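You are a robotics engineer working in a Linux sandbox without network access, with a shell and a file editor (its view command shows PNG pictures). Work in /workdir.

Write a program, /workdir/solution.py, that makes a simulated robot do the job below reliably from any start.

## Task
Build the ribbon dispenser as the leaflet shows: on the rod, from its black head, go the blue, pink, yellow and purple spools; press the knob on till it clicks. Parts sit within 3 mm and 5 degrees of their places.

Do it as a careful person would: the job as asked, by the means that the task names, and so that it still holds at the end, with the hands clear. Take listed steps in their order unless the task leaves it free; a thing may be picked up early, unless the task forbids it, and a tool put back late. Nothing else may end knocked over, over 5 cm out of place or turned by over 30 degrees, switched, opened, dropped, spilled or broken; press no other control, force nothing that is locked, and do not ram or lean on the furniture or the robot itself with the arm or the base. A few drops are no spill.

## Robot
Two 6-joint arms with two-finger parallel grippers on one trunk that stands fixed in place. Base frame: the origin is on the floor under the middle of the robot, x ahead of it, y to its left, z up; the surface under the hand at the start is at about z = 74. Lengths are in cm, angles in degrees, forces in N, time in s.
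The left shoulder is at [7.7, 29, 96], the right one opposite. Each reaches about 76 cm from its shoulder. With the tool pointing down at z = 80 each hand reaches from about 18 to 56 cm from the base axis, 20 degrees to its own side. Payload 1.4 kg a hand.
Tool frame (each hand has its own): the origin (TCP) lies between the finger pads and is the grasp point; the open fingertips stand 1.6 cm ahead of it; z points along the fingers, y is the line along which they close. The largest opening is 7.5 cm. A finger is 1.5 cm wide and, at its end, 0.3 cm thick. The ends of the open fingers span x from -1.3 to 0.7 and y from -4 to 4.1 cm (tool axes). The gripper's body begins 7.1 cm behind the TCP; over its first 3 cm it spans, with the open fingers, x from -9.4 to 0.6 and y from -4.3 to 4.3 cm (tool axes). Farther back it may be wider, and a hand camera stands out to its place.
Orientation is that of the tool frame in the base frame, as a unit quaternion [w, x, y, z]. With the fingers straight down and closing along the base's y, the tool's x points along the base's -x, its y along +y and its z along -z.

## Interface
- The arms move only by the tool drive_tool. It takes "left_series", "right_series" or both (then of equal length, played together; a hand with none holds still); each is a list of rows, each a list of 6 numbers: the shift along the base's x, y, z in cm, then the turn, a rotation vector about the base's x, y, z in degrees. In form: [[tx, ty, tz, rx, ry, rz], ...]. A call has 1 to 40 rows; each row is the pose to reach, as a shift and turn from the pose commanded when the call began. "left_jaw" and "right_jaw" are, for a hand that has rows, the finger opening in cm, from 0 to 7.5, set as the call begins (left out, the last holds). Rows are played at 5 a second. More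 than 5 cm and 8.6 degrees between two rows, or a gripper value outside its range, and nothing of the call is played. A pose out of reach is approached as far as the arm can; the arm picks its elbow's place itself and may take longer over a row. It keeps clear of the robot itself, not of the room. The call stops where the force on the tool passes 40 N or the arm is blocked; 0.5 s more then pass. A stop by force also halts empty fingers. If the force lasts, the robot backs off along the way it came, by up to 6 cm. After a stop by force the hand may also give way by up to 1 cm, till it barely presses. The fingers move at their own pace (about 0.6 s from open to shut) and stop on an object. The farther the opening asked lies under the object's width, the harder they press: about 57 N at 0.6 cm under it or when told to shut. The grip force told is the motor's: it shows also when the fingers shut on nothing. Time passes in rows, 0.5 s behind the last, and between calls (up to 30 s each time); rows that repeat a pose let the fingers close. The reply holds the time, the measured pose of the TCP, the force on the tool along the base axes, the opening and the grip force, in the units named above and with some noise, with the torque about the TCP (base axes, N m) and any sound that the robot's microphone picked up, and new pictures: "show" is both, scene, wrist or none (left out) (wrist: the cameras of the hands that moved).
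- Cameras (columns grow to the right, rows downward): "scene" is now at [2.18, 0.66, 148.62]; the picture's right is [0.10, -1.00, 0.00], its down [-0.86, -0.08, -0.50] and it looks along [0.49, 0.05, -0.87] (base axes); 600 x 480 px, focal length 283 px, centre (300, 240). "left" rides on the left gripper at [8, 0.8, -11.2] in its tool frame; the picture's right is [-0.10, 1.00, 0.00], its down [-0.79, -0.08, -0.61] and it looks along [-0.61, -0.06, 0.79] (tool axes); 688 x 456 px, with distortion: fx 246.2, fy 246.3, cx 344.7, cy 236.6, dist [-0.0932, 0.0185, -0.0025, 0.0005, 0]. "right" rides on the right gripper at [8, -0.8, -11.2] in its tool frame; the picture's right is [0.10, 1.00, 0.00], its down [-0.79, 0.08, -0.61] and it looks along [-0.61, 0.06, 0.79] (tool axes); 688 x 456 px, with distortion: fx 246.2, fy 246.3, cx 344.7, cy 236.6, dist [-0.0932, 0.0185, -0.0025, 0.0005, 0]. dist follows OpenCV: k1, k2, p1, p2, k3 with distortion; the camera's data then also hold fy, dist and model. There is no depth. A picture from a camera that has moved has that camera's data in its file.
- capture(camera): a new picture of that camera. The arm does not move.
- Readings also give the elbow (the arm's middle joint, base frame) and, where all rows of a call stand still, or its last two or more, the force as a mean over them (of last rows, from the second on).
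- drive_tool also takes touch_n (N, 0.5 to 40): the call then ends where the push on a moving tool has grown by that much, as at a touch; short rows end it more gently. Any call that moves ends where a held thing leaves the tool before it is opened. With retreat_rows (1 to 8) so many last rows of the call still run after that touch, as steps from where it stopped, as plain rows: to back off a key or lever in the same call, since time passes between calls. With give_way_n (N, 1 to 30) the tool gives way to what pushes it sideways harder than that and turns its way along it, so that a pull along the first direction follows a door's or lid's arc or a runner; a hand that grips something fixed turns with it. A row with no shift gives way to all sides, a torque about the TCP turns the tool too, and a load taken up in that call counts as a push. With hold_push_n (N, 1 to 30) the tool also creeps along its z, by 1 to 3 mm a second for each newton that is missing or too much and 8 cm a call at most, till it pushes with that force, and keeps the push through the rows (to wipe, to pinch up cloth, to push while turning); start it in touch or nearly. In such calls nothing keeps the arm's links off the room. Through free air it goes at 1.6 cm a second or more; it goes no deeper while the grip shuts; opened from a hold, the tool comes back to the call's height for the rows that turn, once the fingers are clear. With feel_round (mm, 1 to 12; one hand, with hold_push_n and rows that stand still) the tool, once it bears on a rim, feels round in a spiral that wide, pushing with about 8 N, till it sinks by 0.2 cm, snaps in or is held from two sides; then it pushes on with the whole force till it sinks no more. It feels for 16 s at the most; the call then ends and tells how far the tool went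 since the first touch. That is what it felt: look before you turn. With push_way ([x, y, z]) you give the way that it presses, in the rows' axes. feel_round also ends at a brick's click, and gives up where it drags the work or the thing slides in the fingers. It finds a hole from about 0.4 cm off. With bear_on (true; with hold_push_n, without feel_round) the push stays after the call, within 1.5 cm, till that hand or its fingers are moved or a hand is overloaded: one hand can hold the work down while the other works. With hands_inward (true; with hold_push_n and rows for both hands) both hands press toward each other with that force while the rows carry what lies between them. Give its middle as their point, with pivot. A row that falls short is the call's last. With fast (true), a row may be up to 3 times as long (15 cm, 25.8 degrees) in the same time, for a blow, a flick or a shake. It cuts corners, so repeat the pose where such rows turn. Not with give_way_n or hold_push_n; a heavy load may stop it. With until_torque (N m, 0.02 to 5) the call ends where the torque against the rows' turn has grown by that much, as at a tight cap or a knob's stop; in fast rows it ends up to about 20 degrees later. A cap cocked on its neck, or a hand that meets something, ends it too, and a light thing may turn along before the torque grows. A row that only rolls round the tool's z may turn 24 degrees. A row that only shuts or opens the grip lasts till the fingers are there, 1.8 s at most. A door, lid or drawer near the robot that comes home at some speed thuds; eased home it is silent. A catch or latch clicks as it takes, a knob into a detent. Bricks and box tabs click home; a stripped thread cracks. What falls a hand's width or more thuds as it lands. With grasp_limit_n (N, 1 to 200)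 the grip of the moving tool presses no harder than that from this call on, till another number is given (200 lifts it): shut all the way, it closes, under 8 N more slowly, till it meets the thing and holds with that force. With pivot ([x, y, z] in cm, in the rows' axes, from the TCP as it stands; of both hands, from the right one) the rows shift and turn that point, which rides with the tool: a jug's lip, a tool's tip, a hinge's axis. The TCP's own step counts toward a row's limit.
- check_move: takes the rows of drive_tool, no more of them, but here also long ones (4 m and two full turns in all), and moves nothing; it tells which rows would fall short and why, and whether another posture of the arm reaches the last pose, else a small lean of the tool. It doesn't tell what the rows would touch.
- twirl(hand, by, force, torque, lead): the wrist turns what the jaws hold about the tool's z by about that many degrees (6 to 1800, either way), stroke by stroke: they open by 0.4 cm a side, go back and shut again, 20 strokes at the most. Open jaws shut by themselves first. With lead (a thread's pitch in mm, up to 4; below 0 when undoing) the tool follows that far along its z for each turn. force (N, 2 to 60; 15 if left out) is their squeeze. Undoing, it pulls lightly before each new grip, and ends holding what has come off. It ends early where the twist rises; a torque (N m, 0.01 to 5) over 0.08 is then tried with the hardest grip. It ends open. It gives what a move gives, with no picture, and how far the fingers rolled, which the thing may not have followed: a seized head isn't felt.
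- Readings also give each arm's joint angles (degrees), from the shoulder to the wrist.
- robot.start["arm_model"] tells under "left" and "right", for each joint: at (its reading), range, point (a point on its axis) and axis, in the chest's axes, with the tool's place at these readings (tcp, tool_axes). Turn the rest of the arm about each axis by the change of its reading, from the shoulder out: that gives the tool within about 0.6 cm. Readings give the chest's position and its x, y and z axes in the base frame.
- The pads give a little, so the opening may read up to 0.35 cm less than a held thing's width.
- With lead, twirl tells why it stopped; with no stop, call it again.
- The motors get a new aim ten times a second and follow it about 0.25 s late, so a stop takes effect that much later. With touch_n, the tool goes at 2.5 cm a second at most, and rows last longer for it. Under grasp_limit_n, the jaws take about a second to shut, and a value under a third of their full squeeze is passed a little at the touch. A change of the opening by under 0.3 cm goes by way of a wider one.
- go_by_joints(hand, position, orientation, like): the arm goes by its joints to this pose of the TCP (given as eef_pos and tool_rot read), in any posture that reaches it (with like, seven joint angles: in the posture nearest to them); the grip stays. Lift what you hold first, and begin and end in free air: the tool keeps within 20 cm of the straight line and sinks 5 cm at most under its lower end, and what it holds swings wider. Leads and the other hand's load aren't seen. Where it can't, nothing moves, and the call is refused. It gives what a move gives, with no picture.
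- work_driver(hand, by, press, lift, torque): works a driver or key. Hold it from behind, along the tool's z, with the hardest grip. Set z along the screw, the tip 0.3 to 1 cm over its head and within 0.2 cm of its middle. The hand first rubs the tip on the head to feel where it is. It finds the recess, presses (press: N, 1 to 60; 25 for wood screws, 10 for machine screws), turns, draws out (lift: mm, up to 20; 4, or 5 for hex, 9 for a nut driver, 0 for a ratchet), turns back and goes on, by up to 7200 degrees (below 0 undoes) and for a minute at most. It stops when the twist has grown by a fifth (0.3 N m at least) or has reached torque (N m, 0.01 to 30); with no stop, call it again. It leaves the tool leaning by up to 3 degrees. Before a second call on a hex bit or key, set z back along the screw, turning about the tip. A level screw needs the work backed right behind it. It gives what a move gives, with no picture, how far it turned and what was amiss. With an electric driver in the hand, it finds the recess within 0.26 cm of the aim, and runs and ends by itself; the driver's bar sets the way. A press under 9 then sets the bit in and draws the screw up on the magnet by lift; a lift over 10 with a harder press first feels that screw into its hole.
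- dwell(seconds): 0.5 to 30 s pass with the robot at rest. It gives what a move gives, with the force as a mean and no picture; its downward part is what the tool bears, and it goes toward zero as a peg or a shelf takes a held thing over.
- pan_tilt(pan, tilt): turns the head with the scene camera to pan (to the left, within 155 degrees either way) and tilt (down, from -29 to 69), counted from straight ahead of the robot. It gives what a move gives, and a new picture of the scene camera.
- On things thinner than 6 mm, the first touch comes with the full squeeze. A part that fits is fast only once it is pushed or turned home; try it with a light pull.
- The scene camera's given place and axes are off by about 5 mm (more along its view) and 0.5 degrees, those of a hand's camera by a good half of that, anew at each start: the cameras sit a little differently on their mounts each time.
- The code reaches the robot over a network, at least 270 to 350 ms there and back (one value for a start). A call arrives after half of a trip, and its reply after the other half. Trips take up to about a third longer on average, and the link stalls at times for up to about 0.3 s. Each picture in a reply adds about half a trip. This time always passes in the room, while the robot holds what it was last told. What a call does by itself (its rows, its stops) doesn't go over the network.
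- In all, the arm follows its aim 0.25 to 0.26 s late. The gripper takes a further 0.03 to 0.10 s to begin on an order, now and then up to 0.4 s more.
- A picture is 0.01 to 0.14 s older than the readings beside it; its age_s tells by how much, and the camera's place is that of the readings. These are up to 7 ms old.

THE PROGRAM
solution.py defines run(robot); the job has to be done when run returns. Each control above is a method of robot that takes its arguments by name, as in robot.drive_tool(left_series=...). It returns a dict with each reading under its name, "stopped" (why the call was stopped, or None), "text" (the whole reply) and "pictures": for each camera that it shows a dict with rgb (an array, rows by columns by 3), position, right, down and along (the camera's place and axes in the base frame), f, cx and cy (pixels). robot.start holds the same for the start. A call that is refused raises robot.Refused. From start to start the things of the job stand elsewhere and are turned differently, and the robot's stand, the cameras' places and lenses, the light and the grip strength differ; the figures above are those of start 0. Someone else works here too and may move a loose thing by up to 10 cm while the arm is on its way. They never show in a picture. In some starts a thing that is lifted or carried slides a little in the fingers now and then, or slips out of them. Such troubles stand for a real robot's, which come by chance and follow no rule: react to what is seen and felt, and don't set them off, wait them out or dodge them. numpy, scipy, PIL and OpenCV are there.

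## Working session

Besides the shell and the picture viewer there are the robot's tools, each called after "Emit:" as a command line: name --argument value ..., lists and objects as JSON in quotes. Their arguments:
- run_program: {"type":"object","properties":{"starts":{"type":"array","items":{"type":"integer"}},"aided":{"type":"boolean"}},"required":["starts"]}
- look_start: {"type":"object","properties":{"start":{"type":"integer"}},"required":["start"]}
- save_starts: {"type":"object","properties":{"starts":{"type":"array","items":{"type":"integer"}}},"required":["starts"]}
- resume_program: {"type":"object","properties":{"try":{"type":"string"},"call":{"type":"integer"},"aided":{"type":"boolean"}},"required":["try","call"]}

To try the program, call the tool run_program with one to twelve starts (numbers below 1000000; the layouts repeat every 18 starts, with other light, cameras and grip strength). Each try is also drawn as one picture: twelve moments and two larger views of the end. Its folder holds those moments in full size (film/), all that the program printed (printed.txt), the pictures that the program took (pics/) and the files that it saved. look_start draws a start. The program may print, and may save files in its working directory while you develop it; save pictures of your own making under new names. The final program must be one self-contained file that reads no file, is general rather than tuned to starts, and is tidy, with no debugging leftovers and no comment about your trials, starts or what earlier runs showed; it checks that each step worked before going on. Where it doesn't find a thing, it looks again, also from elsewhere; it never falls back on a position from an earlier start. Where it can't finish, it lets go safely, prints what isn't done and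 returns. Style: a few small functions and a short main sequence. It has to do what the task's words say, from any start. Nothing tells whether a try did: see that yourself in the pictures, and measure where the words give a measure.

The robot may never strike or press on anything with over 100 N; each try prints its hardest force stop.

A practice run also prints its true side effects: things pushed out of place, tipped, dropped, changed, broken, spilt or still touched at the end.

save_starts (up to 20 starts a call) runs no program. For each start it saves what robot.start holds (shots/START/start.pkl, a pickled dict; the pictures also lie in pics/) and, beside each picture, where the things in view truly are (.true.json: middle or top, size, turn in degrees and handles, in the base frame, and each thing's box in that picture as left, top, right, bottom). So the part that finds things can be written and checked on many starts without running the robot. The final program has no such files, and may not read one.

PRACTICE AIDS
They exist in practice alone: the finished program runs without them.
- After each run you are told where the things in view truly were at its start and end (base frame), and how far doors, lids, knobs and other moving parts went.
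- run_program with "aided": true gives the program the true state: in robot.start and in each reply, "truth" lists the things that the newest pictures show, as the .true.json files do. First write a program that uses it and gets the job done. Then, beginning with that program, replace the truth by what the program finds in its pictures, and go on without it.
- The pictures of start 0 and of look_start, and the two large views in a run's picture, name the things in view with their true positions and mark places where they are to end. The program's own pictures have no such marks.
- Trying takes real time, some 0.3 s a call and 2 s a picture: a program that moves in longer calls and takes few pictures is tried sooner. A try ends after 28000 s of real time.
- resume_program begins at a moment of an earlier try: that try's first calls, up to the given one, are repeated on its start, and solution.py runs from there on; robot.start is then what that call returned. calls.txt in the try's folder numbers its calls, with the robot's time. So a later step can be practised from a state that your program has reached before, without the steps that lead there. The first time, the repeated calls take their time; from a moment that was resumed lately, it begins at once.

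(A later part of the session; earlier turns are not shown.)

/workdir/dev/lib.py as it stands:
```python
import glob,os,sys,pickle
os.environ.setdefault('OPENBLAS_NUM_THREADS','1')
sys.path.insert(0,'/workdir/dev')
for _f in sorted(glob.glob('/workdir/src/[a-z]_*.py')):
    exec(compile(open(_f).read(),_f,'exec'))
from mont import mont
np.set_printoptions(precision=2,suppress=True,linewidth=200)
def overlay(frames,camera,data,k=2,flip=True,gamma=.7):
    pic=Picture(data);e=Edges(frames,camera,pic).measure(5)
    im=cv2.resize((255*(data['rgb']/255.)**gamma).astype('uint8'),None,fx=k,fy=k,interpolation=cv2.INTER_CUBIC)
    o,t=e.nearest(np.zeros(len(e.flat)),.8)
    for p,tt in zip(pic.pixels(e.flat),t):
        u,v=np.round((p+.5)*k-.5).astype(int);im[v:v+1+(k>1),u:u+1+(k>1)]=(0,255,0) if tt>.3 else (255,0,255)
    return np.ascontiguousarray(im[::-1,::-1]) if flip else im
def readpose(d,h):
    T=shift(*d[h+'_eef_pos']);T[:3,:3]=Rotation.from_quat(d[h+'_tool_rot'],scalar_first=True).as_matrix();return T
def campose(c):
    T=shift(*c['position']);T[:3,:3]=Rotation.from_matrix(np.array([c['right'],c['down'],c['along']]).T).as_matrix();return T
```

Emit:
run_program --starts '[24,27,29,30,32,35]' --aided true

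```text
start 24: the program crashed; ended at 141 s after 31 calls; force stops 0; side effects: none; picture: runs/037_start24/film.png
truly, at the start (base frame, cm): dispenser upright middle [40.0, 21.5, 80.0], turned -90.0 degrees; dispenser upright middle [40.0, 27.5, 80.0], turned -90.0 degrees; blue ribbon spool middle [41.0, -20.0, 75.9], turned -90.0 degrees; pink ribbon spool middle [32.5, -11.0, 75.9], turned -90.0 degrees; yellow ribbon spool middle [41.0, -11.0, 75.9], turned -90.0 degrees; purple ribbon spool middle [32.5, -20.0, 75.9], turned -90.0 degrees; steel spool rod middle [30.7, 28.1, 76.6], turned 0.0 degrees; dispenser handle middle [30.5, 7.0, 75.2], turned -90.0 degrees; red rod knob middle [30.5, -5.0, 75.5], turned -90.0 degrees; ribbon project board middle [36.5, 5.0, 75.5], turned -90.0 degrees; dispenser base middle [40.0, 5.0, 76.1], turned -90.0 degrees; dispenser leaflet middle [59.9, 4.7, 87.3], turned -93.0 degrees; red napkin middle [31.4, -44.5, 75.7], its own corners [[37.9, -34.8, 74.5], [33.7, -41.4, 74.0], [23.7, -54.0, 74.1], [35.9, -43.3, 77.8]], 28% lying open
truly, at the end (base frame, cm): dispenser upright middle [29.5, 3.5, 78.3], turned -83.0 degrees; dispenser upright middle [40.0, 27.5, 80.0], turned -90.0 degrees; blue ribbon spool middle [41.0, -20.0, 75.9], turned -90.0 degrees; pink ribbon spool middle [32.5, -11.0, 75.9], turned -90.0 degrees; yellow ribbon spool middle [41.0, -11.0, 75.9], turned -90.0 degrees; purple ribbon spool middle [32.5, -20.0, 75.9], turned -90.0 degrees; steel spool rod middle [30.7, 28.1, 76.6], turned 0.0 degrees; dispenser handle middle [30.5, 7.0, 75.2], turned -90.0 degrees; red rod knob middle [30.5, -5.0, 75.5], turned -90.0 degrees; ribbon project board middle [36.5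, 5.0, 75.5], turned -90.0 degrees; dispenser base middle [40.0, 5.0, 76.1], turned -90.0 degrees; red napkin middle [31.4, -44.5, 75.7], its own corners [[37.9, -34.8, 74.5], [33.7, -41.4, 74.0], [23.7, -54.0, 74.1], [35.9, -43.3, 77.8]], 28% lying open; dispenser leaflet middle [59.9, 4.7, 87.3], turned -93.0 degrees; folded cream t-shirt middle [52.3, -44.3, 77.1], turned -89.0 degrees; folded cream t-shirt middle [51.6, -43.8, 75.0], turned -91.0 degrees
Traceback (most recent call last):
  File "solution.py", line 4, in run
    dbg.go(robot,troubles=9,drops=[0,1],stop=3)
    ~~~~~~^^^^^^^^^^^^^^^^^^^^^^^^^^^^^^^^^^^^^
  File "/workdir/dev/dbg.py", line 161, in go
    try:lib.run(robot)
        ~~~~~~~^^^^^^^
  File "/workdir/src/k_main.py", line 37, in run
    while steps and persist(job, *steps[0][1:]):
                    ~~~~~~~^^^^^^^^^^^^^^^^^^^^
  File "/workdir/dev/dbg.py", line 140, in persist
    r=_persist(job,task,*a);snap(job,f"step{ST['step']}.pkl")
  File "/workdir/src/k_main.py", line 18, in persist
    task(job, *arguments)
    ~~~~^^^^^^^^^^^^^^^^^
  File "/workdir/dev/dbg.py", line 101, in g
    print(name,*[getattr(x,'name',getattr(x,'side','')) for x in a]);r=f(*a,**k)
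                                                                       ~^^^^^^^^
  File "/workdir/src/j_steps.py", line 62, in set_upright
    arm = fetch(job, part, part.home, 3.5)
  File "/workdir/src/i_handle.py", line 152, in fetch
    if not find(job, thing) and thing in (job.base, part):
           ~~~~^^^^^^^^^^^^
  File "/workdir/dev/dbg.py", line 101, in g
    print(name,*[getattr(x,'name',getattr(x,'side','')) for x in a]);r=f(*a,**k)
                                                                       ~^^^^^^^^
  File "/workdir/src/g_find.py", line 253, in find
    job.look(arm)
    ~~~~~~~~^^^^^
  File "/workdir/dev/dbg.py", line 41, in look
    try:_look(self,arm,*u)
        ~~~~~^^^^^^^^^^^^^
  File "/workdir/src/f_job.py", line 131, in look
    self.follow_up(arm.camera, thing)
    ~~~~~~~~~~~~~~^^^^^^^^^^^^^^^^^^^
  File "/workdir/dev/dbg.py", line 128, in fu
    p=f.pose;m=f.match;_fu(self,cam,f);print('  FOLLOW',f.name,'%.0f %.2f %.2f'%(f.shown,m,f.match),between(p,f.pose))
                       ~~~^^^^^^^^^^^^
  File "/workdir/src/f_job.py", line 167, in follow_up
    if scene.seek(thing, camera, picture, tries=8) > needed or (lying and spot(self, camera, thing, 0.25)):
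                                                                          ~~~~^^^^^^^^^^^^^^^^^^^^^^^^^^^
  File "/workdir/dev/dbg.py", line 102, in g
    if after:after(r,*a)
             ~~~~~^^^^^^
TypeError: <lambda>() takes 4 positional arguments but 5 were given

start 27: the program crashed; ended at 375 s after 83 calls; force stops 0; side effects: none; picture: runs/037_start27/film.png
truly, at the start (base frame, cm): dispenser upright middle [50.0, 21.5, 80.0], turned -90.0 degrees; dispenser upright middle [50.0, 27.5, 80.0], turned -90.0 degrees; blue ribbon spool middle [51.0, -20.0, 75.9], turned -90.0 degrees; pink ribbon spool middle [42.5, -11.0, 75.9], turned -90.0 degrees; yellow ribbon spool middle [51.0, -11.0, 75.9], turned -90.0 degrees; purple ribbon spool middle [42.5, -20.0, 75.9], turned -90.0 degrees; steel spool rod middle [40.7, 28.1, 76.6], turned 0.0 degrees; dispenser handle middle [40.5, 7.0, 75.2], turned -90.0 degrees; red rod knob middle [40.5, -5.0, 75.5], turned -90.0 degrees; ribbon project board middle [46.5, 5.0, 75.5], turned -90.0 degrees; dispenser base middle [50.0, 5.0, 76.1], turned -90.0 degrees; dispenser leaflet middle [71.3, 9.3, 87.3], turned -91.0 degrees; red napkin middle [41.4, -44.5, 75.7], its own corners [[47.9, -34.8, 74.5], [43.7, -41.4, 74.0], [33.7, -54.0, 74.1], [45.9, -43.3, 77.8]], 28% lying open
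truly, at the end (base frame, cm): dispenser upright middle [51.3, 3.6, 78.0], turned 2.0 degrees; dispenser upright middle [50.0, 27.5, 80.0], turned -90.0 degrees; blue ribbon spool middle [51.0, -20.0, 75.9], turned -90.0 degrees; pink ribbon spool middle [42.5, -11.0, 75.9], turned -90.0 degrees; yellow ribbon spool middle [51.0, -11.0, 75.9], turned -90.0 degrees; purple ribbon spool middle [42.5, -20.0, 75.9], turned -90.0 degrees; steel spool rod middle [40.7, 28.1, 76.6], turned 0.0 degrees; dispenser handle middle [40.5, 7.0, 75.2], turned -90.0 degrees; red rod knob middle [40.5, -5.0, 75.5], turned -90.0 degrees; dispenser base middle [50.3, 4.9, 76.1], turned -88.0 degrees; ribbon project board middle [46.5, 5.0, 75.5], turned -90.0 degrees; dispenser leaflet middle [71.3, 9.3, 87.3], turned -91.0 degrees; red napkin middle [41.4, -44.5, 75.7], its own corners [[47.9, -34.8, 74.5], [43.7, -41.4, 74.0], [33.7, -54.0, 74.1], [45.9, -43.3, 77.8]], 28% lying open; folded cream t-shirt middle [62.3, -44.3, 77.1], turned -89.0 degrees; folded cream t-shirt middle [61.6, -43.8, 75.0], turned -91.0 degrees
Traceback (most recent call last):
  File "solution.py", line 4, in run
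    dbg.go(robot,troubles=9,drops=[0,1],stop=3)
    ~~~~~~^^^^^^^^^^^^^^^^^^^^^^^^^^^^^^^^^^^^^
  File "/workdir/dev/dbg.py", line 161, in go
    try:lib.run(robot)
        ~~~~~~~^^^^^^^
  File "/workdir/src/k_main.py", line 37, in run
    while steps and persist(job, *steps[0][1:]):
                    ~~~~~~~^^^^^^^^^^^^^^^^^^^^
  File "/workdir/dev/dbg.py", line 140, in persist
    r=_persist(job,task,*a);snap(job,f"step{ST['step']}.pkl")
  File "/workdir/src/k_main.py", line 18, in persist
    task(job, *arguments)
    ~~~~^^^^^^^^^^^^^^^^^
  File "/workdir/dev/dbg.py", line 101, in g
    print(name,*[getattr(x,'name',getattr(x,'side','')) for x in a]);r=f(*a,**k)
                                                                       ~^^^^^^^^
  File "/workdir/src/j_steps.py", line 62, in set_upright
    arm = fetch(job, part, part.home, 3.5)
  File "/workdir/src/i_handle.py", line 152, in fetch
    if not find(job, thing) and thing in (job.base, part):
           ~~~~^^^^^^^^^^^^
  File "/workdir/dev/dbg.py", line 101, in g
    print(name,*[getattr(x,'name',getattr(x,'side','')) for x in a]);r=f(*a,**k)
                                                                       ~^^^^^^^^
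  File "/workdir/src/g_find.py", line 253, in find
    job.look(arm)
    ~~~~~~~~^^^^^
  File "/workdir/dev/dbg.py", line 41, in look
    try:_look(self,arm,*u)
        ~~~~~^^^^^^^^^^^^^
  File "/workdir/src/f_job.py", line 131, in look
    self.follow_up(arm.camera, thing)
    ~~~~~~~~~~~~~~^^^^^^^^^^^^^^^^^^^
  File "/workdir/dev/dbg.py", line 128, in fu
    p=f.pose;m=f.match;_fu(self,cam,f);print('  FOLLOW',f.name,'%.0f %.2f %.2f'%(f.shown,m,f.match),between(p,f.pose))
                       ~~~^^^^^^^^^^^^
  File "/workdir/src/f_job.py", line 167, in follow_up
    if scene.seek(thing, camera, picture, tries=8) > needed or (lying and spot(self, camera, thing, 0.25)):
                                                                          ~~~~^^^^^^^^^^^^^^^^^^^^^^^^^^^
  File "/workdir/dev/dbg.py", line 102, in g
    if after:after(r,*a)
             ~~~~~^^^^^^
TypeError: <lambda>() takes 4 positional arguments but 5 were given

start 29: the program crashed; ended at 506 s after 172 calls; force stops 3, the hardest at 44 N; side effects: none; picture: runs/037_start29/film.png
truly, at the start (base frame, cm): dispenser upright middle [50.0, 26.5, 80.0], turned -90.0 degrees; dispenser upright middle [50.0, 32.5, 80.0], turned -90.0 degrees; blue ribbon spool middle [51.0, -15.0, 75.9], turned -90.0 degrees; pink ribbon spool middle [42.5, -6.0, 75.9], turned -90.0 degrees; yellow ribbon spool middle [51.0, -6.0, 75.9], turned -90.0 degrees; purple ribbon spool middle [42.5, -15.0, 75.9], turned -90.0 degrees; steel spool rod middle [40.7, 33.1, 76.6], turned 0.0 degrees; dispenser handle middle [40.5, 12.0, 75.2], turned -90.0 degrees; red rod knob middle [40.5, 0.0, 75.5], turned -90.0 degrees; red napkin middle [41.4, -39.5, 75.7], its own corners [[48.0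, -29.8, 74.5], [43.7, -36.4, 74.0], [33.7, -49.0, 74.1], [45.9, -38.3, 77.8]], 28% lying open; ribbon project board middle [46.5, 10.0, 75.5], turned -90.0 degrees; dispenser base middle [50.0, 10.0, 76.1], turned -90.0 degrees; folded cream t-shirt middle [62.3, -39.3, 77.1], turned -89.0 degrees; folded cream t-shirt middle [61.7, -38.8, 75.0], turned -91.0 degrees; dispenser leaflet middle [70.0, 21.0, 87.3], turned -90.0 degrees
truly, at the end (base frame, cm): dispenser upright middle [50.1, 9.9, 80.6], turned -89.0 degrees; dispenser upright middle [49.7, 22.1, 80.6], turned -89.0 degrees; blue ribbon spool middle [51.1, -15.0, 75.9], turned -90.0 degrees; pink ribbon spool middle [42.6, -6.0, 75.9], turned -90.0 degrees; yellow ribbon spool middle [51.1, -6.0, 75.9], turned -90.0 degrees; purple ribbon spool middle [42.6, -15.0, 75.9], turned -90.0 degrees; steel spool rod middle [40.8, 33.2, 76.6], turned 0.0 degrees; dispenser handle middle [40.6, 12.0, 75.2], turned -90.0 degrees; red rod knob middle [40.6, 0.0, 75.5], turned -90.0 degrees; dispenser base middle [49.9, 16.0, 76.1], turned -89.0 degrees; ribbon project board middle [46.6, 10.0, 75.5], turned -90.0 degrees; dispenser leaflet middle [70.0, 21.0, 87.3], turned -90.0 degrees; red napkin middle [41.4, -39.5, 75.7], its own corners [[48.0, -29.8, 74.5], [43.7, -36.4, 74.0], [33.7, -49.0, 74.1], [45.9, -38.3, 77.8]], 28% lying open; folded cream t-shirt middle [62.3, -39.3, 77.1], turned -89.0 degrees; folded cream t-shirt middle [61.7, -38.8, 75.0], turned -91.0 degrees
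Traceback (most recent call last):
  File "solution.py", line 4, in run
    dbg.go(robot,troubles=9,drops=[0,1],stop=3)
    ~~~~~~^^^^^^^^^^^^^^^^^^^^^^^^^^^^^^^^^^^^^
  File "/workdir/dev/dbg.py", line 161, in go
    try:lib.run(robot)
        ~~~~~~~^^^^^^^
  File "/workdir/src/k_main.py", line 37, in run
    while steps and persist(job, *steps[0][1:]):
                    ~~~~~~~^^^^^^^^^^^^^^^^^^^^
  File "/workdir/dev/dbg.py", line 140, in persist
    r=_persist(job,task,*a);snap(job,f"step{ST['step']}.pkl")
  File "/workdir/src/k_main.py", line 18, in persist
    task(job, *arguments)
    ~~~~^^^^^^^^^^^^^^^^^
  File "/workdir/dev/dbg.py", line 101, in g
    print(name,*[getattr(x,'name',getattr(x,'side','')) for x in a]);r=f(*a,**k)
                                                                       ~^^^^^^^^
  File "/workdir/src/j_steps.py", line 62, in set_upright
    arm = fetch(job, part, part.home, 3.5)
  File "/workdir/src/i_handle.py", line 152, in fetch
    if not find(job, thing) and thing in (job.base, part):
           ~~~~^^^^^^^^^^^^
  File "/workdir/dev/dbg.py", line 101, in g
    print(name,*[getattr(x,'name',getattr(x,'side','')) for x in a]);r=f(*a,**k)
                                                                       ~^^^^^^^^
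  File "/workdir/src/g_find.py", line 253, in find
    job.look(arm)
    ~~~~~~~~^^^^^
  File "/workdir/dev/dbg.py", line 41, in look
    try:_look(self,arm,*u)
        ~~~~~^^^^^^^^^^^^^
  File "/workdir/src/f_job.py", line 131, in look
    self.follow_up(arm.camera, thing)
    ~~~~~~~~~~~~~~^^^^^^^^^^^^^^^^^^^
  File "/workdir/dev/dbg.py", line 128, in fu
    p=f.pose;m=f.match;_fu(self,cam,f);print('  FOLLOW',f.name,'%.0f %.2f %.2f'%(f.shown,m,f.match),between(p,f.pose))
                       ~~~^^^^^^^^^^^^
  File "/workdir/src/f_job.py", line 167, in follow_up
    if scene.seek(thing, camera, picture, tries=8) > needed or (lying and spot(self, camera, thing, 0.25)):
                                                                          ~~~~^^^^^^^^^^^^^^^^^^^^^^^^^^^
  File "/workdir/dev/dbg.py", line 102, in g
    if after:after(r,*a)
             ~~~~~^^^^^^
TypeError: <lambda>() takes 4 positional arguments but 5 were given

start 30: the program crashed; ended at 124 s after 28 calls; force stops 0; side effects: none; picture: runs/037_start30/film.png
truly, at the start (base frame, cm): dispenser upright middle [50.0, 16.5, 80.0], turned -90.0 degrees; dispenser upright middle [50.0, 22.5, 80.0], turned -90.0 degrees; blue ribbon spool middle [51.0, -25.0, 75.9], turned -90.0 degrees; pink ribbon spool middle [42.5, -16.0, 75.9], turned -90.0 degrees; yellow ribbon spool middle [51.0, -16.0, 75.9], turned -90.0 degrees; purple ribbon spool middle [42.5, -25.0, 75.9], turned -90.0 degrees; steel spool rod middle [40.7, 23.1, 76.6], turned 0.0 degrees; dispenser handle middle [40.5, 2.0, 75.2], turned -90.0 degrees; red rod knob middle [40.5, -10.0, 75.5], turned -90.0 degrees; red napkin middle [41.4, -49.5, 75.7], its own corners [[47.9, -39.8, 74.5], [43.7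, -46.4, 74.0], [33.7, -59.0, 74.1], [45.9, -48.3, 77.8]], 28% lying open; folded cream t-shirt middle [62.3, -49.3, 77.1], turned -89.0 degrees; folded cream t-shirt middle [61.6, -48.8, 75.0], turned -91.0 degrees
truly, at the end (base frame, cm): dispenser upright middle [51.6, 11.0, 79.8], turned -90.0 degrees; dispenser upright middle [50.0, 22.5, 80.0], turned -90.0 degrees; blue ribbon spool middle [51.0, -25.0, 75.9], turned -90.0 degrees; pink ribbon spool middle [42.5, -16.0, 75.9], turned -90.0 degrees; yellow ribbon spool middle [51.0, -16.0, 75.9], turned -90.0 degrees; purple ribbon spool middle [42.5, -25.0, 75.9], turned -90.0 degrees; steel spool rod middle [40.7, 23.1, 76.6], turned 0.0 degrees; dispenser handle middle [40.5, 2.0, 75.2], turned -90.0 degrees; red rod knob middle [40.5, -10.0, 75.5], turned -90.0 degrees; ribbon project board middle [46.5, 0.0, 75.5], turned -90.0 degrees; dispenser base middle [50.0, 0.0, 76.1], turned -90.0 degrees; red napkin middle [41.4, -49.5, 75.7], its own corners [[47.9, -39.8, 74.5], [43.7, -46.4, 74.0], [33.7, -59.0, 74.1], [45.9, -48.3, 77.8]], 28% lying open; dispenser leaflet middle [77.7, -6.1, 87.3], turned -88.0 degrees; folded cream t-shirt middle [62.3, -49.3, 77.1], turned -89.0 degrees; folded cream t-shirt middle [61.6, -48.8, 75.0], turned -91.0 degrees
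Traceback (most recent call last):
  File "solution.py", line 4, in run
    dbg.go(robot,troubles=9,drops=[0,1],stop=3)
    ~~~~~~^^^^^^^^^^^^^^^^^^^^^^^^^^^^^^^^^^^^^
  File "/workdir/dev/dbg.py", line 161, in go
    try:lib.run(robot)
        ~~~~~~~^^^^^^^
  File "/workdir/src/k_main.py", line 37, in run
    while steps and persist(job, *steps[0][1:]):
                    ~~~~~~~^^^^^^^^^^^^^^^^^^^^
  File "/workdir/dev/dbg.py", line 140, in persist
    r=_persist(job,task,*a);snap(job,f"step{ST['step']}.pkl")
  File "/workdir/src/k_main.py", line 18, in persist
    task(job, *arguments)
    ~~~~^^^^^^^^^^^^^^^^^
  File "/workdir/dev/dbg.py", line 101, in g
    print(name,*[getattr(x,'name',getattr(x,'side','')) for x in a]);r=f(*a,**k)
                                                                       ~^^^^^^^^
  File "/workdir/src/j_steps.py", line 62, in set_upright
    arm = fetch(job, part, part.home, 3.5)
  File "/workdir/src/i_handle.py", line 152, in fetch
    if not find(job, thing) and thing in (job.base, part):
           ~~~~^^^^^^^^^^^^
  File "/workdir/dev/dbg.py", line 101, in g
    print(name,*[getattr(x,'name',getattr(x,'side','')) for x in a]);r=f(*a,**k)
                                                                       ~^^^^^^^^
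  File "/workdir/src/g_find.py", line 253, in find
    job.look(arm)
    ~~~~~~~~^^^^^
  File "/workdir/dev/dbg.py", line 41, in look
    try:_look(self,arm,*u)
        ~~~~~^^^^^^^^^^^^^
  File "/workdir/src/f_job.py", line 131, in look
    self.follow_up(arm.camera, thing)
    ~~~~~~~~~~~~~~^^^^^^^^^^^^^^^^^^^
  File "/workdir/dev/dbg.py", line 128, in fu
    p=f.pose;m=f.match;_fu(self,cam,f);print('  FOLLOW',f.name,'%.0f %.2f %.2f'%(f.shown,m,f.match),between(p,f.pose))
                       ~~~^^^^^^^^^^^^
  File "/workdir/src/f_job.py", line 167, in follow_up
    if scene.seek(thing, camera, picture, tries=8) > needed or (lying and spot(self, camera, thing, 0.25)):
                                                                          ~~~~^^^^^^^^^^^^^^^^^^^^^^^^^^^
  File "/workdir/dev/dbg.py", line 102, in g
    if after:after(r,*a)
             ~~~~~^^^^^^
TypeError: <lambda>() takes 4 positional arguments but 5 were given

start 32: the program crashed; ended at 410 s after 128 calls; force stops 0; side effects: none; picture: runs/037_start32/film.png
truly, at the start (base frame, cm): dispenser upright middle [55.0, 21.5, 80.0], turned -90.0 degrees; dispenser upright middle [55.0, 27.5, 80.0], turned -90.0 degrees; blue ribbon spool middle [56.0, -20.0, 75.9], turned -90.0 degrees; pink ribbon spool middle [47.5, -11.0, 75.9], turned -90.0 degrees; yellow ribbon spool middle [56.0, -11.0, 75.9], turned -90.0 degrees; purple ribbon spool middle [47.5, -20.0, 75.9], turned -90.0 degrees; steel spool rod middle [45.7, 28.2, 76.6], turned 0.0 degrees; dispenser handle middle [45.5, 7.0, 75.2], turned -90.0 degrees; red rod knob middle [45.5, -5.0, 75.5], turned -90.0 degrees; red napkin middle [46.4, -44.5, 75.7], its own corners [[53.0, -34.7, 74.5], [48.7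, -41.4, 74.0], [38.8, -54.0, 74.1], [50.9, -43.3, 77.8]], 28% lying open
truly, at the end (base frame, cm): dispenser upright middle [56.0, 14.8, 76.9], turned -95.0 degrees; dispenser upright middle [55.1, 27.5, 80.0], turned -90.0 degrees; blue ribbon spool middle [56.1, -20.0, 75.9], turned -90.0 degrees; pink ribbon spool middle [47.6, -11.0, 75.9], turned -90.0 degrees; yellow ribbon spool middle [56.1, -11.0, 75.9], turned -90.0 degrees; purple ribbon spool middle [47.6, -20.0, 75.9], turned -90.0 degrees; steel spool rod middle [45.8, 28.1, 76.6], turned 0.0 degrees; dispenser handle middle [45.6, 7.0, 75.2], turned -90.0 degrees; red rod knob middle [45.6, -5.0, 75.5], turned -90.0 degrees; dispenser base middle [55.2, 5.2, 76.1], turned -95.0 degrees; ribbon project board middle [51.6, 5.0, 75.5], turned -90.0 degrees; dispenser leaflet middle [76.6, 3.0, 87.3], turned -88.0 degrees; red napkin middle [46.4, -44.5, 75.7], its own corners [[53.0, -34.7, 74.5], [48.7, -41.4, 74.0], [38.8, -54.0, 74.1], [50.9, -43.3, 77.8]], 28% lying open
_path("solution.py")["run"](Robot())
  File "solution.py", line 4, in run
    dbg.go(robot,troubles=9,drops=[0,1],stop=3)
    ~~~~~~^^^^^^^^^^^^^^^^^^^^^^^^^^^^^^^^^^^^^
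  File "/workdir/dev/dbg.py", line 161, in go
    try:lib.run(robot)
        ~~~~~~~^^^^^^^
  File "/workdir/src/k_main.py", line 37, in run
    while steps and persist(job, *steps[0][1:]):
                    ~~~~~~~^^^^^^^^^^^^^^^^^^^^
  File "/workdir/dev/dbg.py", line 140, in persist
    r=_persist(job,task,*a);snap(job,f"step{ST['step']}.pkl")
  File "/workdir/src/k_main.py", line 18, in persist
    task(job, *arguments)
    ~~~~^^^^^^^^^^^^^^^^^
  File "/workdir/dev/dbg.py", line 101, in g
    print(name,*[getattr(x,'name',getattr(x,'side','')) for x in a]);r=f(*a,**k)
                                                                       ~^^^^^^^^
  File "/workdir/src/j_steps.py", line 62, in set_upright
    arm = fetch(job, part, part.home, 3.5)
  File "/workdir/src/i_handle.py", line 157, in fetch
    (pick if len(way) == 1 else regrip)(job, part, *way)
    ~~~~~~~~~~~~~~~~~~~~~~~~~~~~~~~~~~~^^^^^^^^^^^^^^^^^
  File "/workdir/dev/dbg.py", line 101, in g
    print(name,*[getattr(x,'name',getattr(x,'side','')) for x in a]);r=f(*a,**k)
                                                                       ~^^^^^^^^
  File "/workdir/src/i_handle.py", line 63, in pick
    close_on(job, part, hold, 2)
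    ~~~~~~~~^^^^^^^^^^^^^^^^^^^^
  File "/workdir/src/i_handle.py", line 44, in close_on
    goal = reach_round(job, part, hold, looks)
  File "/workdir/src/i_handle.py", line 28, in reach_round
    job.look(arm, part)
    ~~~~~~~~^^^^^^^^^^^
  File "/workdir/dev/dbg.py", line 41, in look
    try:_look(self,arm,*u)
        ~~~~~^^^^^^^^^^^^^
  File "/workdir/src/f_job.py", line 131, in look
    self.follow_up(arm.camera, thing)
    ~~~~~~~~~~~~~~^^^^^^^^^^^^^^^^^^^
  File "/workdir/dev/dbg.py", line 128, in fu
    p=f.pose;m=f.match;_fu(self,cam,f);print('  FOLLOW',f.name,'%.0f %.2f %.2f'%(f.shown,m,f.match),between(p,f.pose))
                       ~~~^^^^^^^^^^^^
  File "/workdir/src/f_job.py", line 167, in follow_up
    if scene.seek(thing, camera, picture, tries=8) > needed or (lying and spot(self, camera, thing, 0.25)):
                                                                          ~~~~^^^^^^^^^^^^^^^^^^^^^^^^^^^
  File "/workdir/dev/dbg.py", line 102, in g
    if after:after(r,*a)
             ~~~~~^^^^^^
TypeError: <lambda>() takes 4 positional arguments but 5 were given

start 35: the program ran to its end; ended at 858 s after 259 calls; force stops 0; side effects: none; picture: runs/037_start35/film.png
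truly, at the start (base frame, cm): dispenser upright middle [45.0, 26.5, 80.0], turned -90.0 degrees; dispenser upright middle [45.0, 32.5, 80.0], turned -90.0 degrees; blue ribbon spool middle [46.0, -15.0, 75.9], turned -90.0 degrees; pink ribbon spool middle [37.5, -6.0, 75.9], turned -90.0 degrees; yellow ribbon spool middle [46.0, -6.0, 75.9], turned -90.0 degrees; purple ribbon spool middle [37.5, -15.0, 75.9], turned -90.0 degrees; steel spool rod middle [35.7, 33.1, 76.6], turned 0.0 degrees; dispenser handle middle [35.5, 12.0, 75.2], turned -90.0 degrees; red rod knob middle [35.5, 0.0, 75.5], turned -90.0 degrees; ribbon project board middle [41.5, 10.0, 75.5], turned -90.0 degrees; dispenser base middle [45.0, 10.0, 76.1], turned -90.0 degrees; red napkin middle [36.4, -39.5, 75.7], its own corners [[43.0, -29.8, 74.5], [38.7, -36.4, 74.0], [28.7, -49.0, 74.1], [40.9, -38.3, 77.8]], 28% lying open; dispenser leaflet middle [70.2, 3.4, 87.3], turned -98.0 degrees
truly, at the end (base frame, cm): dispenser upright middle [44.9, 3.9, 80.6], turned -91.0 degrees; dispenser upright middle [45.2, 16.1, 80.6], turned -91.0 degrees; blue ribbon spool middle [46.0, -15.0, 75.9], turned -90.0 degrees; pink ribbon spool middle [37.5, -6.0, 75.9], turned -90.0 degrees; yellow ribbon spool middle [46.0, -6.0, 75.9], turned -90.0 degrees; purple ribbon spool middle [37.5, -15.0, 75.9], turned -90.0 degrees; steel spool rod middle [35.7, 33.1, 76.6], turned 0.0 degrees; dispenser handle middle [35.5, 12.0, 75.2], turned -90.0 degrees; red rod knob middle [35.5, 0.0, 75.5], turned -90.0 degrees; red napkin middle [36.4, -39.5, 75.7], its own corners [[43.0, -29.8, 74.5], [38.7, -36.4, 74.0], [28.7, -49.0, 74.1], [40.9, -38.3, 77.8]], 28% lying open; folded cream t-shirt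 middle [57.3, -39.3, 77.1], turned -89.0 degrees; folded cream t-shirt middle [56.7, -38.8, 75.0], turned -91.0 degrees; ribbon project board middle [41.5, 10.0, 75.5], turned -90.0 degrees; dispenser base middle [45.0, 10.0, 76.1], turned -91.0 degrees
```

```bash
cd /workdir && X='DROP|regrip|put_back |FLIP' dev/sm $(cd runs; ls -d 037*) | grep -vE "0 0 0 0 0 0|out of reach, app|thud|Not done|STEP 0" | cut -c1-100
```

```text
== 037_start24
63:DROP upright 17 of 28
65:set_upright: the upright slipped out of the fingers
== 037_start27
62:DROP upright 14 of 27
64:set_upright: the upright slipped out of the fingers
84: FOLLOW upright 172 .26 .48 [-.89 .53 1.62 1.03 9.55 1.61]
109:set_upright: the fingers missed the upright
152:set_upright: the fingers missed the upright
== 037_start29
65:DROP upright 7 of 26
67:set_upright: the upright slipped out of the fingers
80: FOLLOW upright 96 .24 .63 [-.39 -.07 .56 3.15 6 -7.66]
146:STEP 1 set_upright True call 71 t248 cpu58 peg-6.10 |
156:DROP upright 19 of 24
187: [103] drive_tool ['stopped in row 3 (left hand): the force on the tool passed its limit at 43 N
189:set_upright: the left arm was stopped
218: [126] drive_tool ['stopped in row 6 (left hand): the force on the tool passed its limit at 40 N
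220:set_upright: the left arm was stopped
253: [152] drive_tool ['stopped in row 2 (left hand): the force on the tool passed its limit at 44 N
255:set_upright: the left arm was stopped
258:put_back left
260: [155] drive_tool ["stopped in row 5 (left hand): the force on the tool changed by as much as wa
261: [155] l put_back 23 t449 lag [.66 -6.91 4.62 -22.02 -1.36 1.65] w.88 [-2 -2 13]
272:set_upright: the left camera does not show what it should
== 037_start30
60:DROP upright 10 of 26
62:set_upright: the upright slipped out of the fingers
== 037_start32
63:DROP upright 7 of 26
65:set_upright: the upright slipped out of the fingers
110:set_upright: the left arm was stopped
204:set_upright: the upright is not where it should be
207:put_back left
209: [120] drive_tool ["stopped in row 10 (left hand): the force on the tool changed by as much as w
210: [120] l put_back 10 t378 lag [1.06 -.09 1.47 .21 -3.17 -.94] w.91 [0 0 0]
220: FOLLOW base 294 .10 .68 [.78 -.18 0 -.01 -.01 9.19]
== 037_start35
60:DROP upright 12 of 26
62:set_upright: the upright slipped out of the fingers
99:regrip upright 
149:STEP 1 set_upright True call 78 t338 cpu92 peg-6.10 |
160:DROP upright 16 of 23
172: FOLLOW handle 71 .29 .76 [.06 -.27 -.35 -.16 -10.43 -.15]
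248:set_upright: the upright does not go into its slot
321:set_upright: the upright does not go into its slot
362:STEP 2 set_upright True call 252 t834 cpu120 peg-6.05 peg6.10 | L6.1
```

```bash
cd /workdir; ls; wc -l src/*; cat dev/dbg.py
```

```text
dev
m0.png
m1.png
pics
runs
shots
solution.py
src
start0
truth_all.txt
v.png
  178 src/a_geometry.py
   83 src/b_shapes.py
  246 src/c_tracker.py
   58 src/d_kinematics.py
  190 src/e_arm.py
  210 src/f_job.py
  282 src/g_find.py
  119 src/h_choose.py
  187 src/i_handle.py
  243 src/j_steps.py
   40 src/k_main.py
 1836 total
"""dev hooks: logging, overlays, checkpoints"""
import lib,time,copy
from lib import *
import builtins
import functools
class _U(pickle.Unpickler):
    def find_class(s,m,n):
        if n=='Grip' and s.old:return collections.namedtuple('Grip','a b c d',defaults=(None,)*2)
        return super().find_class(m,n)
def unpickle(path):
    for old in (False,True):
        try:u=_U(open(path,'rb'));u.old=old;r=u.load()
        except TypeError:continue
        return r
def log_to_file():
    f=open('log.txt','a',buffering=1);real=builtins.print
    def pr(*a,**k):real(*a,**{**k,'file':f})
    lib.print=pr;globals()['print']=pr
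    return pr
ST={'n':0,'t':0,'cpu':time.process_time()}
_call=Job.call
def call(self,control,**a):
    r=_call(self,control,**a);ST['n']+=1;ST['t']=r.get('time',ST['t'])
    if r.get('truth'):ST['truth']=r['truth']
    if r.get('pictures'):ST['pic']=r['pictures']
    extra=[l for l in r['text'].splitlines() if not l.startswith(('left_','right_','left joints','right joints','time','chest','head','pictures','truth','stops so'))]
    if extra and control!='capture':print(f"  [{ST['n']}]",control,str(extra)[:260])
    return r
Job.call=call
def snap(job,name):
    r,job.robot=job.robot,None;p,job.pictures=job.pictures,{}
    pickle.dump((job,ST['n']),open(name,'wb'));job.robot=r;job.pictures=p
def lite(job):
    return [(job.scene.frames.index(f.parent) if f.parent else None,f.local.copy()) for f in job.scene.frames],job.scene.spread.astype('float32')
def save(job,cam,data,tag):
    im=overlay(job.scene.frames,cam,data,flip=tag!='scene')
    cv2.imwrite(f"o{ST['n']:04d}_{tag}.jpg",im[...,::-1],[cv2.IMWRITE_JPEG_QUALITY,88,cv2.IMWRITE_JPEG_SAMPLING_FACTOR,cv2.IMWRITE_JPEG_SAMPLING_FACTOR_444])
_look=Job.look
def look(self,arm,*u):
    before=arm.tool.pose;st=lite(self)
    try:_look(self,arm,*u)
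    finally:
        save(self,arm.camera,ST['pic'][arm.side],arm.side)
        pickle.dump((st,lite(self)[0],arm.side,[self.scene.frames.index(f) for f in u],ST['pic'][arm.side],ST.get('truth')),open(f"l{ST['n']:04d}.pkl",'wb'))
        print(f"  [{ST['n']}] look {arm.side[0]}",between(before,arm.tool.pose),' '.join(f'{f.name[:4]} {f.shown:.0f}/{f.match:.2f}' for f in [self.board,self.base,*u]))
Job.look=look
def rel(job,f,ref=None):
    T=inv((ref or job.base).pose)@f.pose;return np.r_[T[:3,3],rotvec(T)]
def resume(robot,path):
    job,ST['n']=unpickle(path);job.robot=robot;job.sounds=''
    new=Job(Fake(pickle.load(open('/workdir/shots/0/start.pkl','rb'))))
    for f,g in zip(job.scene.frames,new.scene.frames):
        for a in job.arms:
            if a.held is f and getattr(a,'hold',None) and a.hold.grip in f.grips:a.hold=a.hold._replace(grip=g.grips[f.grips.index(a.hold.grip)])
        f.home,f.twins,f.rests,f.grips,f.odd_grips=g.home,g.twins,g.rests,g.grips,g.odd_grips
        if 'hand' not in f.name:f.shape,f.skin=g.shape,g.skin
        for k,v in g.__dict__.items():f.__dict__.setdefault(k,v)
    for a,b in ((job,new),(job.left,new.left),(job.right,new.right)):
        for k,v in b.__dict__.items():a.__dict__.setdefault(k,v)
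    return job
class Fake:
    def __init__(s,start):s.start=start
    def pan_tilt(s,**k):return s.start
def nominal(job,s=0):
    B=job.board.pose
    P=[shift(3.5,0,0),shift(3.5,16.5,.2),shift(3.5,22.5,.2),shift(4.5,-25,1.3),shift(-4,-16,1.3),shift(4.5,-16,1.3),shift(-4,-25,1.3),shift(-5.8,29.5,2)@turn(90),shift(-6,-10,.9),shift(-6,2,.6)]
    if s%18==3:P[8]=shift(-15.4,5,.3)
    if s%18==13:P[9]=shift(-15.2,12.6,0)@turn(z=-4)
    return P
def load_look(run,n,job=None,after=True):
    job=job or pickle.load(open(f'/workdir/runs/{run}/survey.pkl','rb'))[0]
    st,aft,side,u,pic,truth=pickle.load(open(f'/workdir/runs/{run}/l{n:04d}.pkl','rb'))
    for f,(p,l) in zip(job.scene.frames,aft if after else st[0]):f.parent,f.local=(None if p is None else job.scene.frames[p]),l
    job.scene.spread=st[1].astype(float);arm=job.left if side=='left' else job.right
    job.pictures[arm.camera]=Picture(pic)
    return job,arm,pic,[job.scene.frames[k] for k in u],truth

_overview=Job.overview
def overview(self,*a,**k):
    _overview(self,*a,**k)
    if not isinstance(self.robot,Fake):pickle.dump(ST['pic']['scene'],open(f"s{ST['n']:04d}.pkl",'wb'))
Job.overview=overview

_play=Arm.play
def play(self,commands,jaw=None,**o):
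    drops=ST.get('drops',{})
    if self.held and sys._getframe(2).f_code.co_name=='travel':
        k=self.job.parts.index(self.held)
        if drops.get(k) and (u:=drops[k].pop(0)):
            n=max(2,min(int(u*len(commands)) if u<1 else u,len(commands)-5));part=self.held;print('DROP',part.name,n,'of',len(commands))
            _play(self,commands[:n]);part.pinched,p=-9,part.pinched
            _play(self,commands[n:n+4],self.width+2.5);part.pinched=p
            commands,jaw=(commands[n+4:]+commands[-1:]*6)[:6],0
    try:return _play(self,commands,jaw,**o)
    finally:print(f"  [{ST['n']}] {self.side[0]} {sys._getframe(1).f_code.co_name} {len(commands)} t{ST['t']:.0f} lag",between(commands[-1],self.reading.pose),'w%.2f'%self.width,self.force.round(0))
Arm.play=play
def traced(name,after=None):
    f=getattr(lib,name)
    @functools.wraps(f)
    def g(*a,**k):
        print(name,*[getattr(x,'name',getattr(x,'side','')) for x in a]);r=f(*a,**k)
        if after:after(r,*a)
        return r
    setattr(lib,name,g);globals()[name]=g
for _n in ('pick','regrip','find','set_upright','set_spool','watch','space_spools','set_rod','set_knob','set_handle','recover','put_back'):traced(_n)
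traced('feed',lambda r,job,*a:print('   tip',a[1:],r,job.base.local[:3,3]))
_gauge=lib.gauge
def gauge(job,cam,s):
    y=_gauge(job,cam,s);ST['g']=ST.get('g',[])[-3:]+[round(float(y),2)]
    if s is job.spools[3]:print('GAUGE',ST['g'],true_state())
    return y
lib.gauge=gauge
traced('spot',lambda r,job,cam,f:print('   ',r,'%.2f'%f.score,rel(job,f,job.board)))
traced('spot_fallen',lambda r,job,f,v:print('   %.2f'%r,rel(job,f,job.board),sorted([round(float(x[0]),2) for x in f.found])[::-1][:4]))
_is_at=lib.is_at
def is_at(part,goal,l,d):
    print('      miss',part.name[:6],miss(part,goal));return _is_at(part,goal,l,d)
lib.is_at=is_at
_te=Job.tell_ends
def te(self,f,*a):
    b,p=f.right_way_round,f.pose
    try:_te(self,f,*a)
    finally:
        if abs(b-f.right_way_round)>.5:print('   ends',f.name,'%.1f -> %.1f'%(b,f.right_way_round),'FLIP' if p[:3,2]@f.pose[:3,2]<0 else '')
Job.tell_ends=te
_fu=Job.follow_up
def fu(self,cam,f):
    p=f.pose;m=f.match;_fu(self,cam,f);print('  FOLLOW',f.name,'%.0f %.2f %.2f'%(f.shown,m,f.match),between(p,f.pose))
Job.follow_up=fu
def state(job):
    return ' '.join(f"{f.name[:2]}{f.local[1,3]:.2f}" if f not in job.uprights else f"peg{apply(f.local,PEG_TOP*Z)[1]:.2f}" for f in job.seated(job.parts))
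def true_state():
    T={t['name']+str(t['centre'][1]>0)*('upright' in t['name']):t['centre'] for t in ST.get('truth') or []};b=T.get('dispenser base',[0,0,0])
    return ' '.join(f"{n[:2] if 'spool' in n[-6:] else n[-5:]}{c[1]-b[1]:.1f}" for n,c in T.items() if abs(c[0]-b[0])<1 and abs(c[1]-b[1])<9)
_persist=lib.persist
def persist(job,task,*a):
    ST['step']=ST.get('step',-1)+1
    if ST['step']<ST.get('skip',0):return True
    if ST['step']>=ST.get('stop',99):return False
    r=_persist(job,task,*a);snap(job,f"step{ST['step']}.pkl")
    print(f"STEP {ST['step']} {task.__name__} {r} call {ST['n']} t{ST['t']:.0f} cpu{time.process_time():.0f}",state(job),'|',true_state())
    return r
lib.persist=persist
def go(robot,run=None,after=None,stop=99,troubles=8,drops={}):
    """runs the whole job, or resumes behind a step"""
    log_to_file();ST['stop']=stop;ST['drops']=drops
    if isinstance(drops,list):
        r=np.random.default_rng();ST['drops']={}
        for k in drops:ST['drops'].setdefault(k,[]).append(int(r.integers(7,26)))
    if run:
        job=resume(robot,run if run.endswith('.pkl') else f'/workdir/runs/{run}/step{after}.pkl');ST['skip']=after+1
        real=lib.Job
        def once(r):lib.Job=real;return job
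        lib.Job=once
    _rec=lib.recover
    def rec(job,keep):
        ST['tr']=ST.get('tr',0)+1;snap(job,f"tr{ST['n']}.pkl")
        if ST['tr']>troubles and sys.exc_info()[0]:raise SystemExit
        _rec(job,keep)
    lib.recover=rec
    try:lib.run(robot)
    except SystemExit:print('GAVE UP')
```

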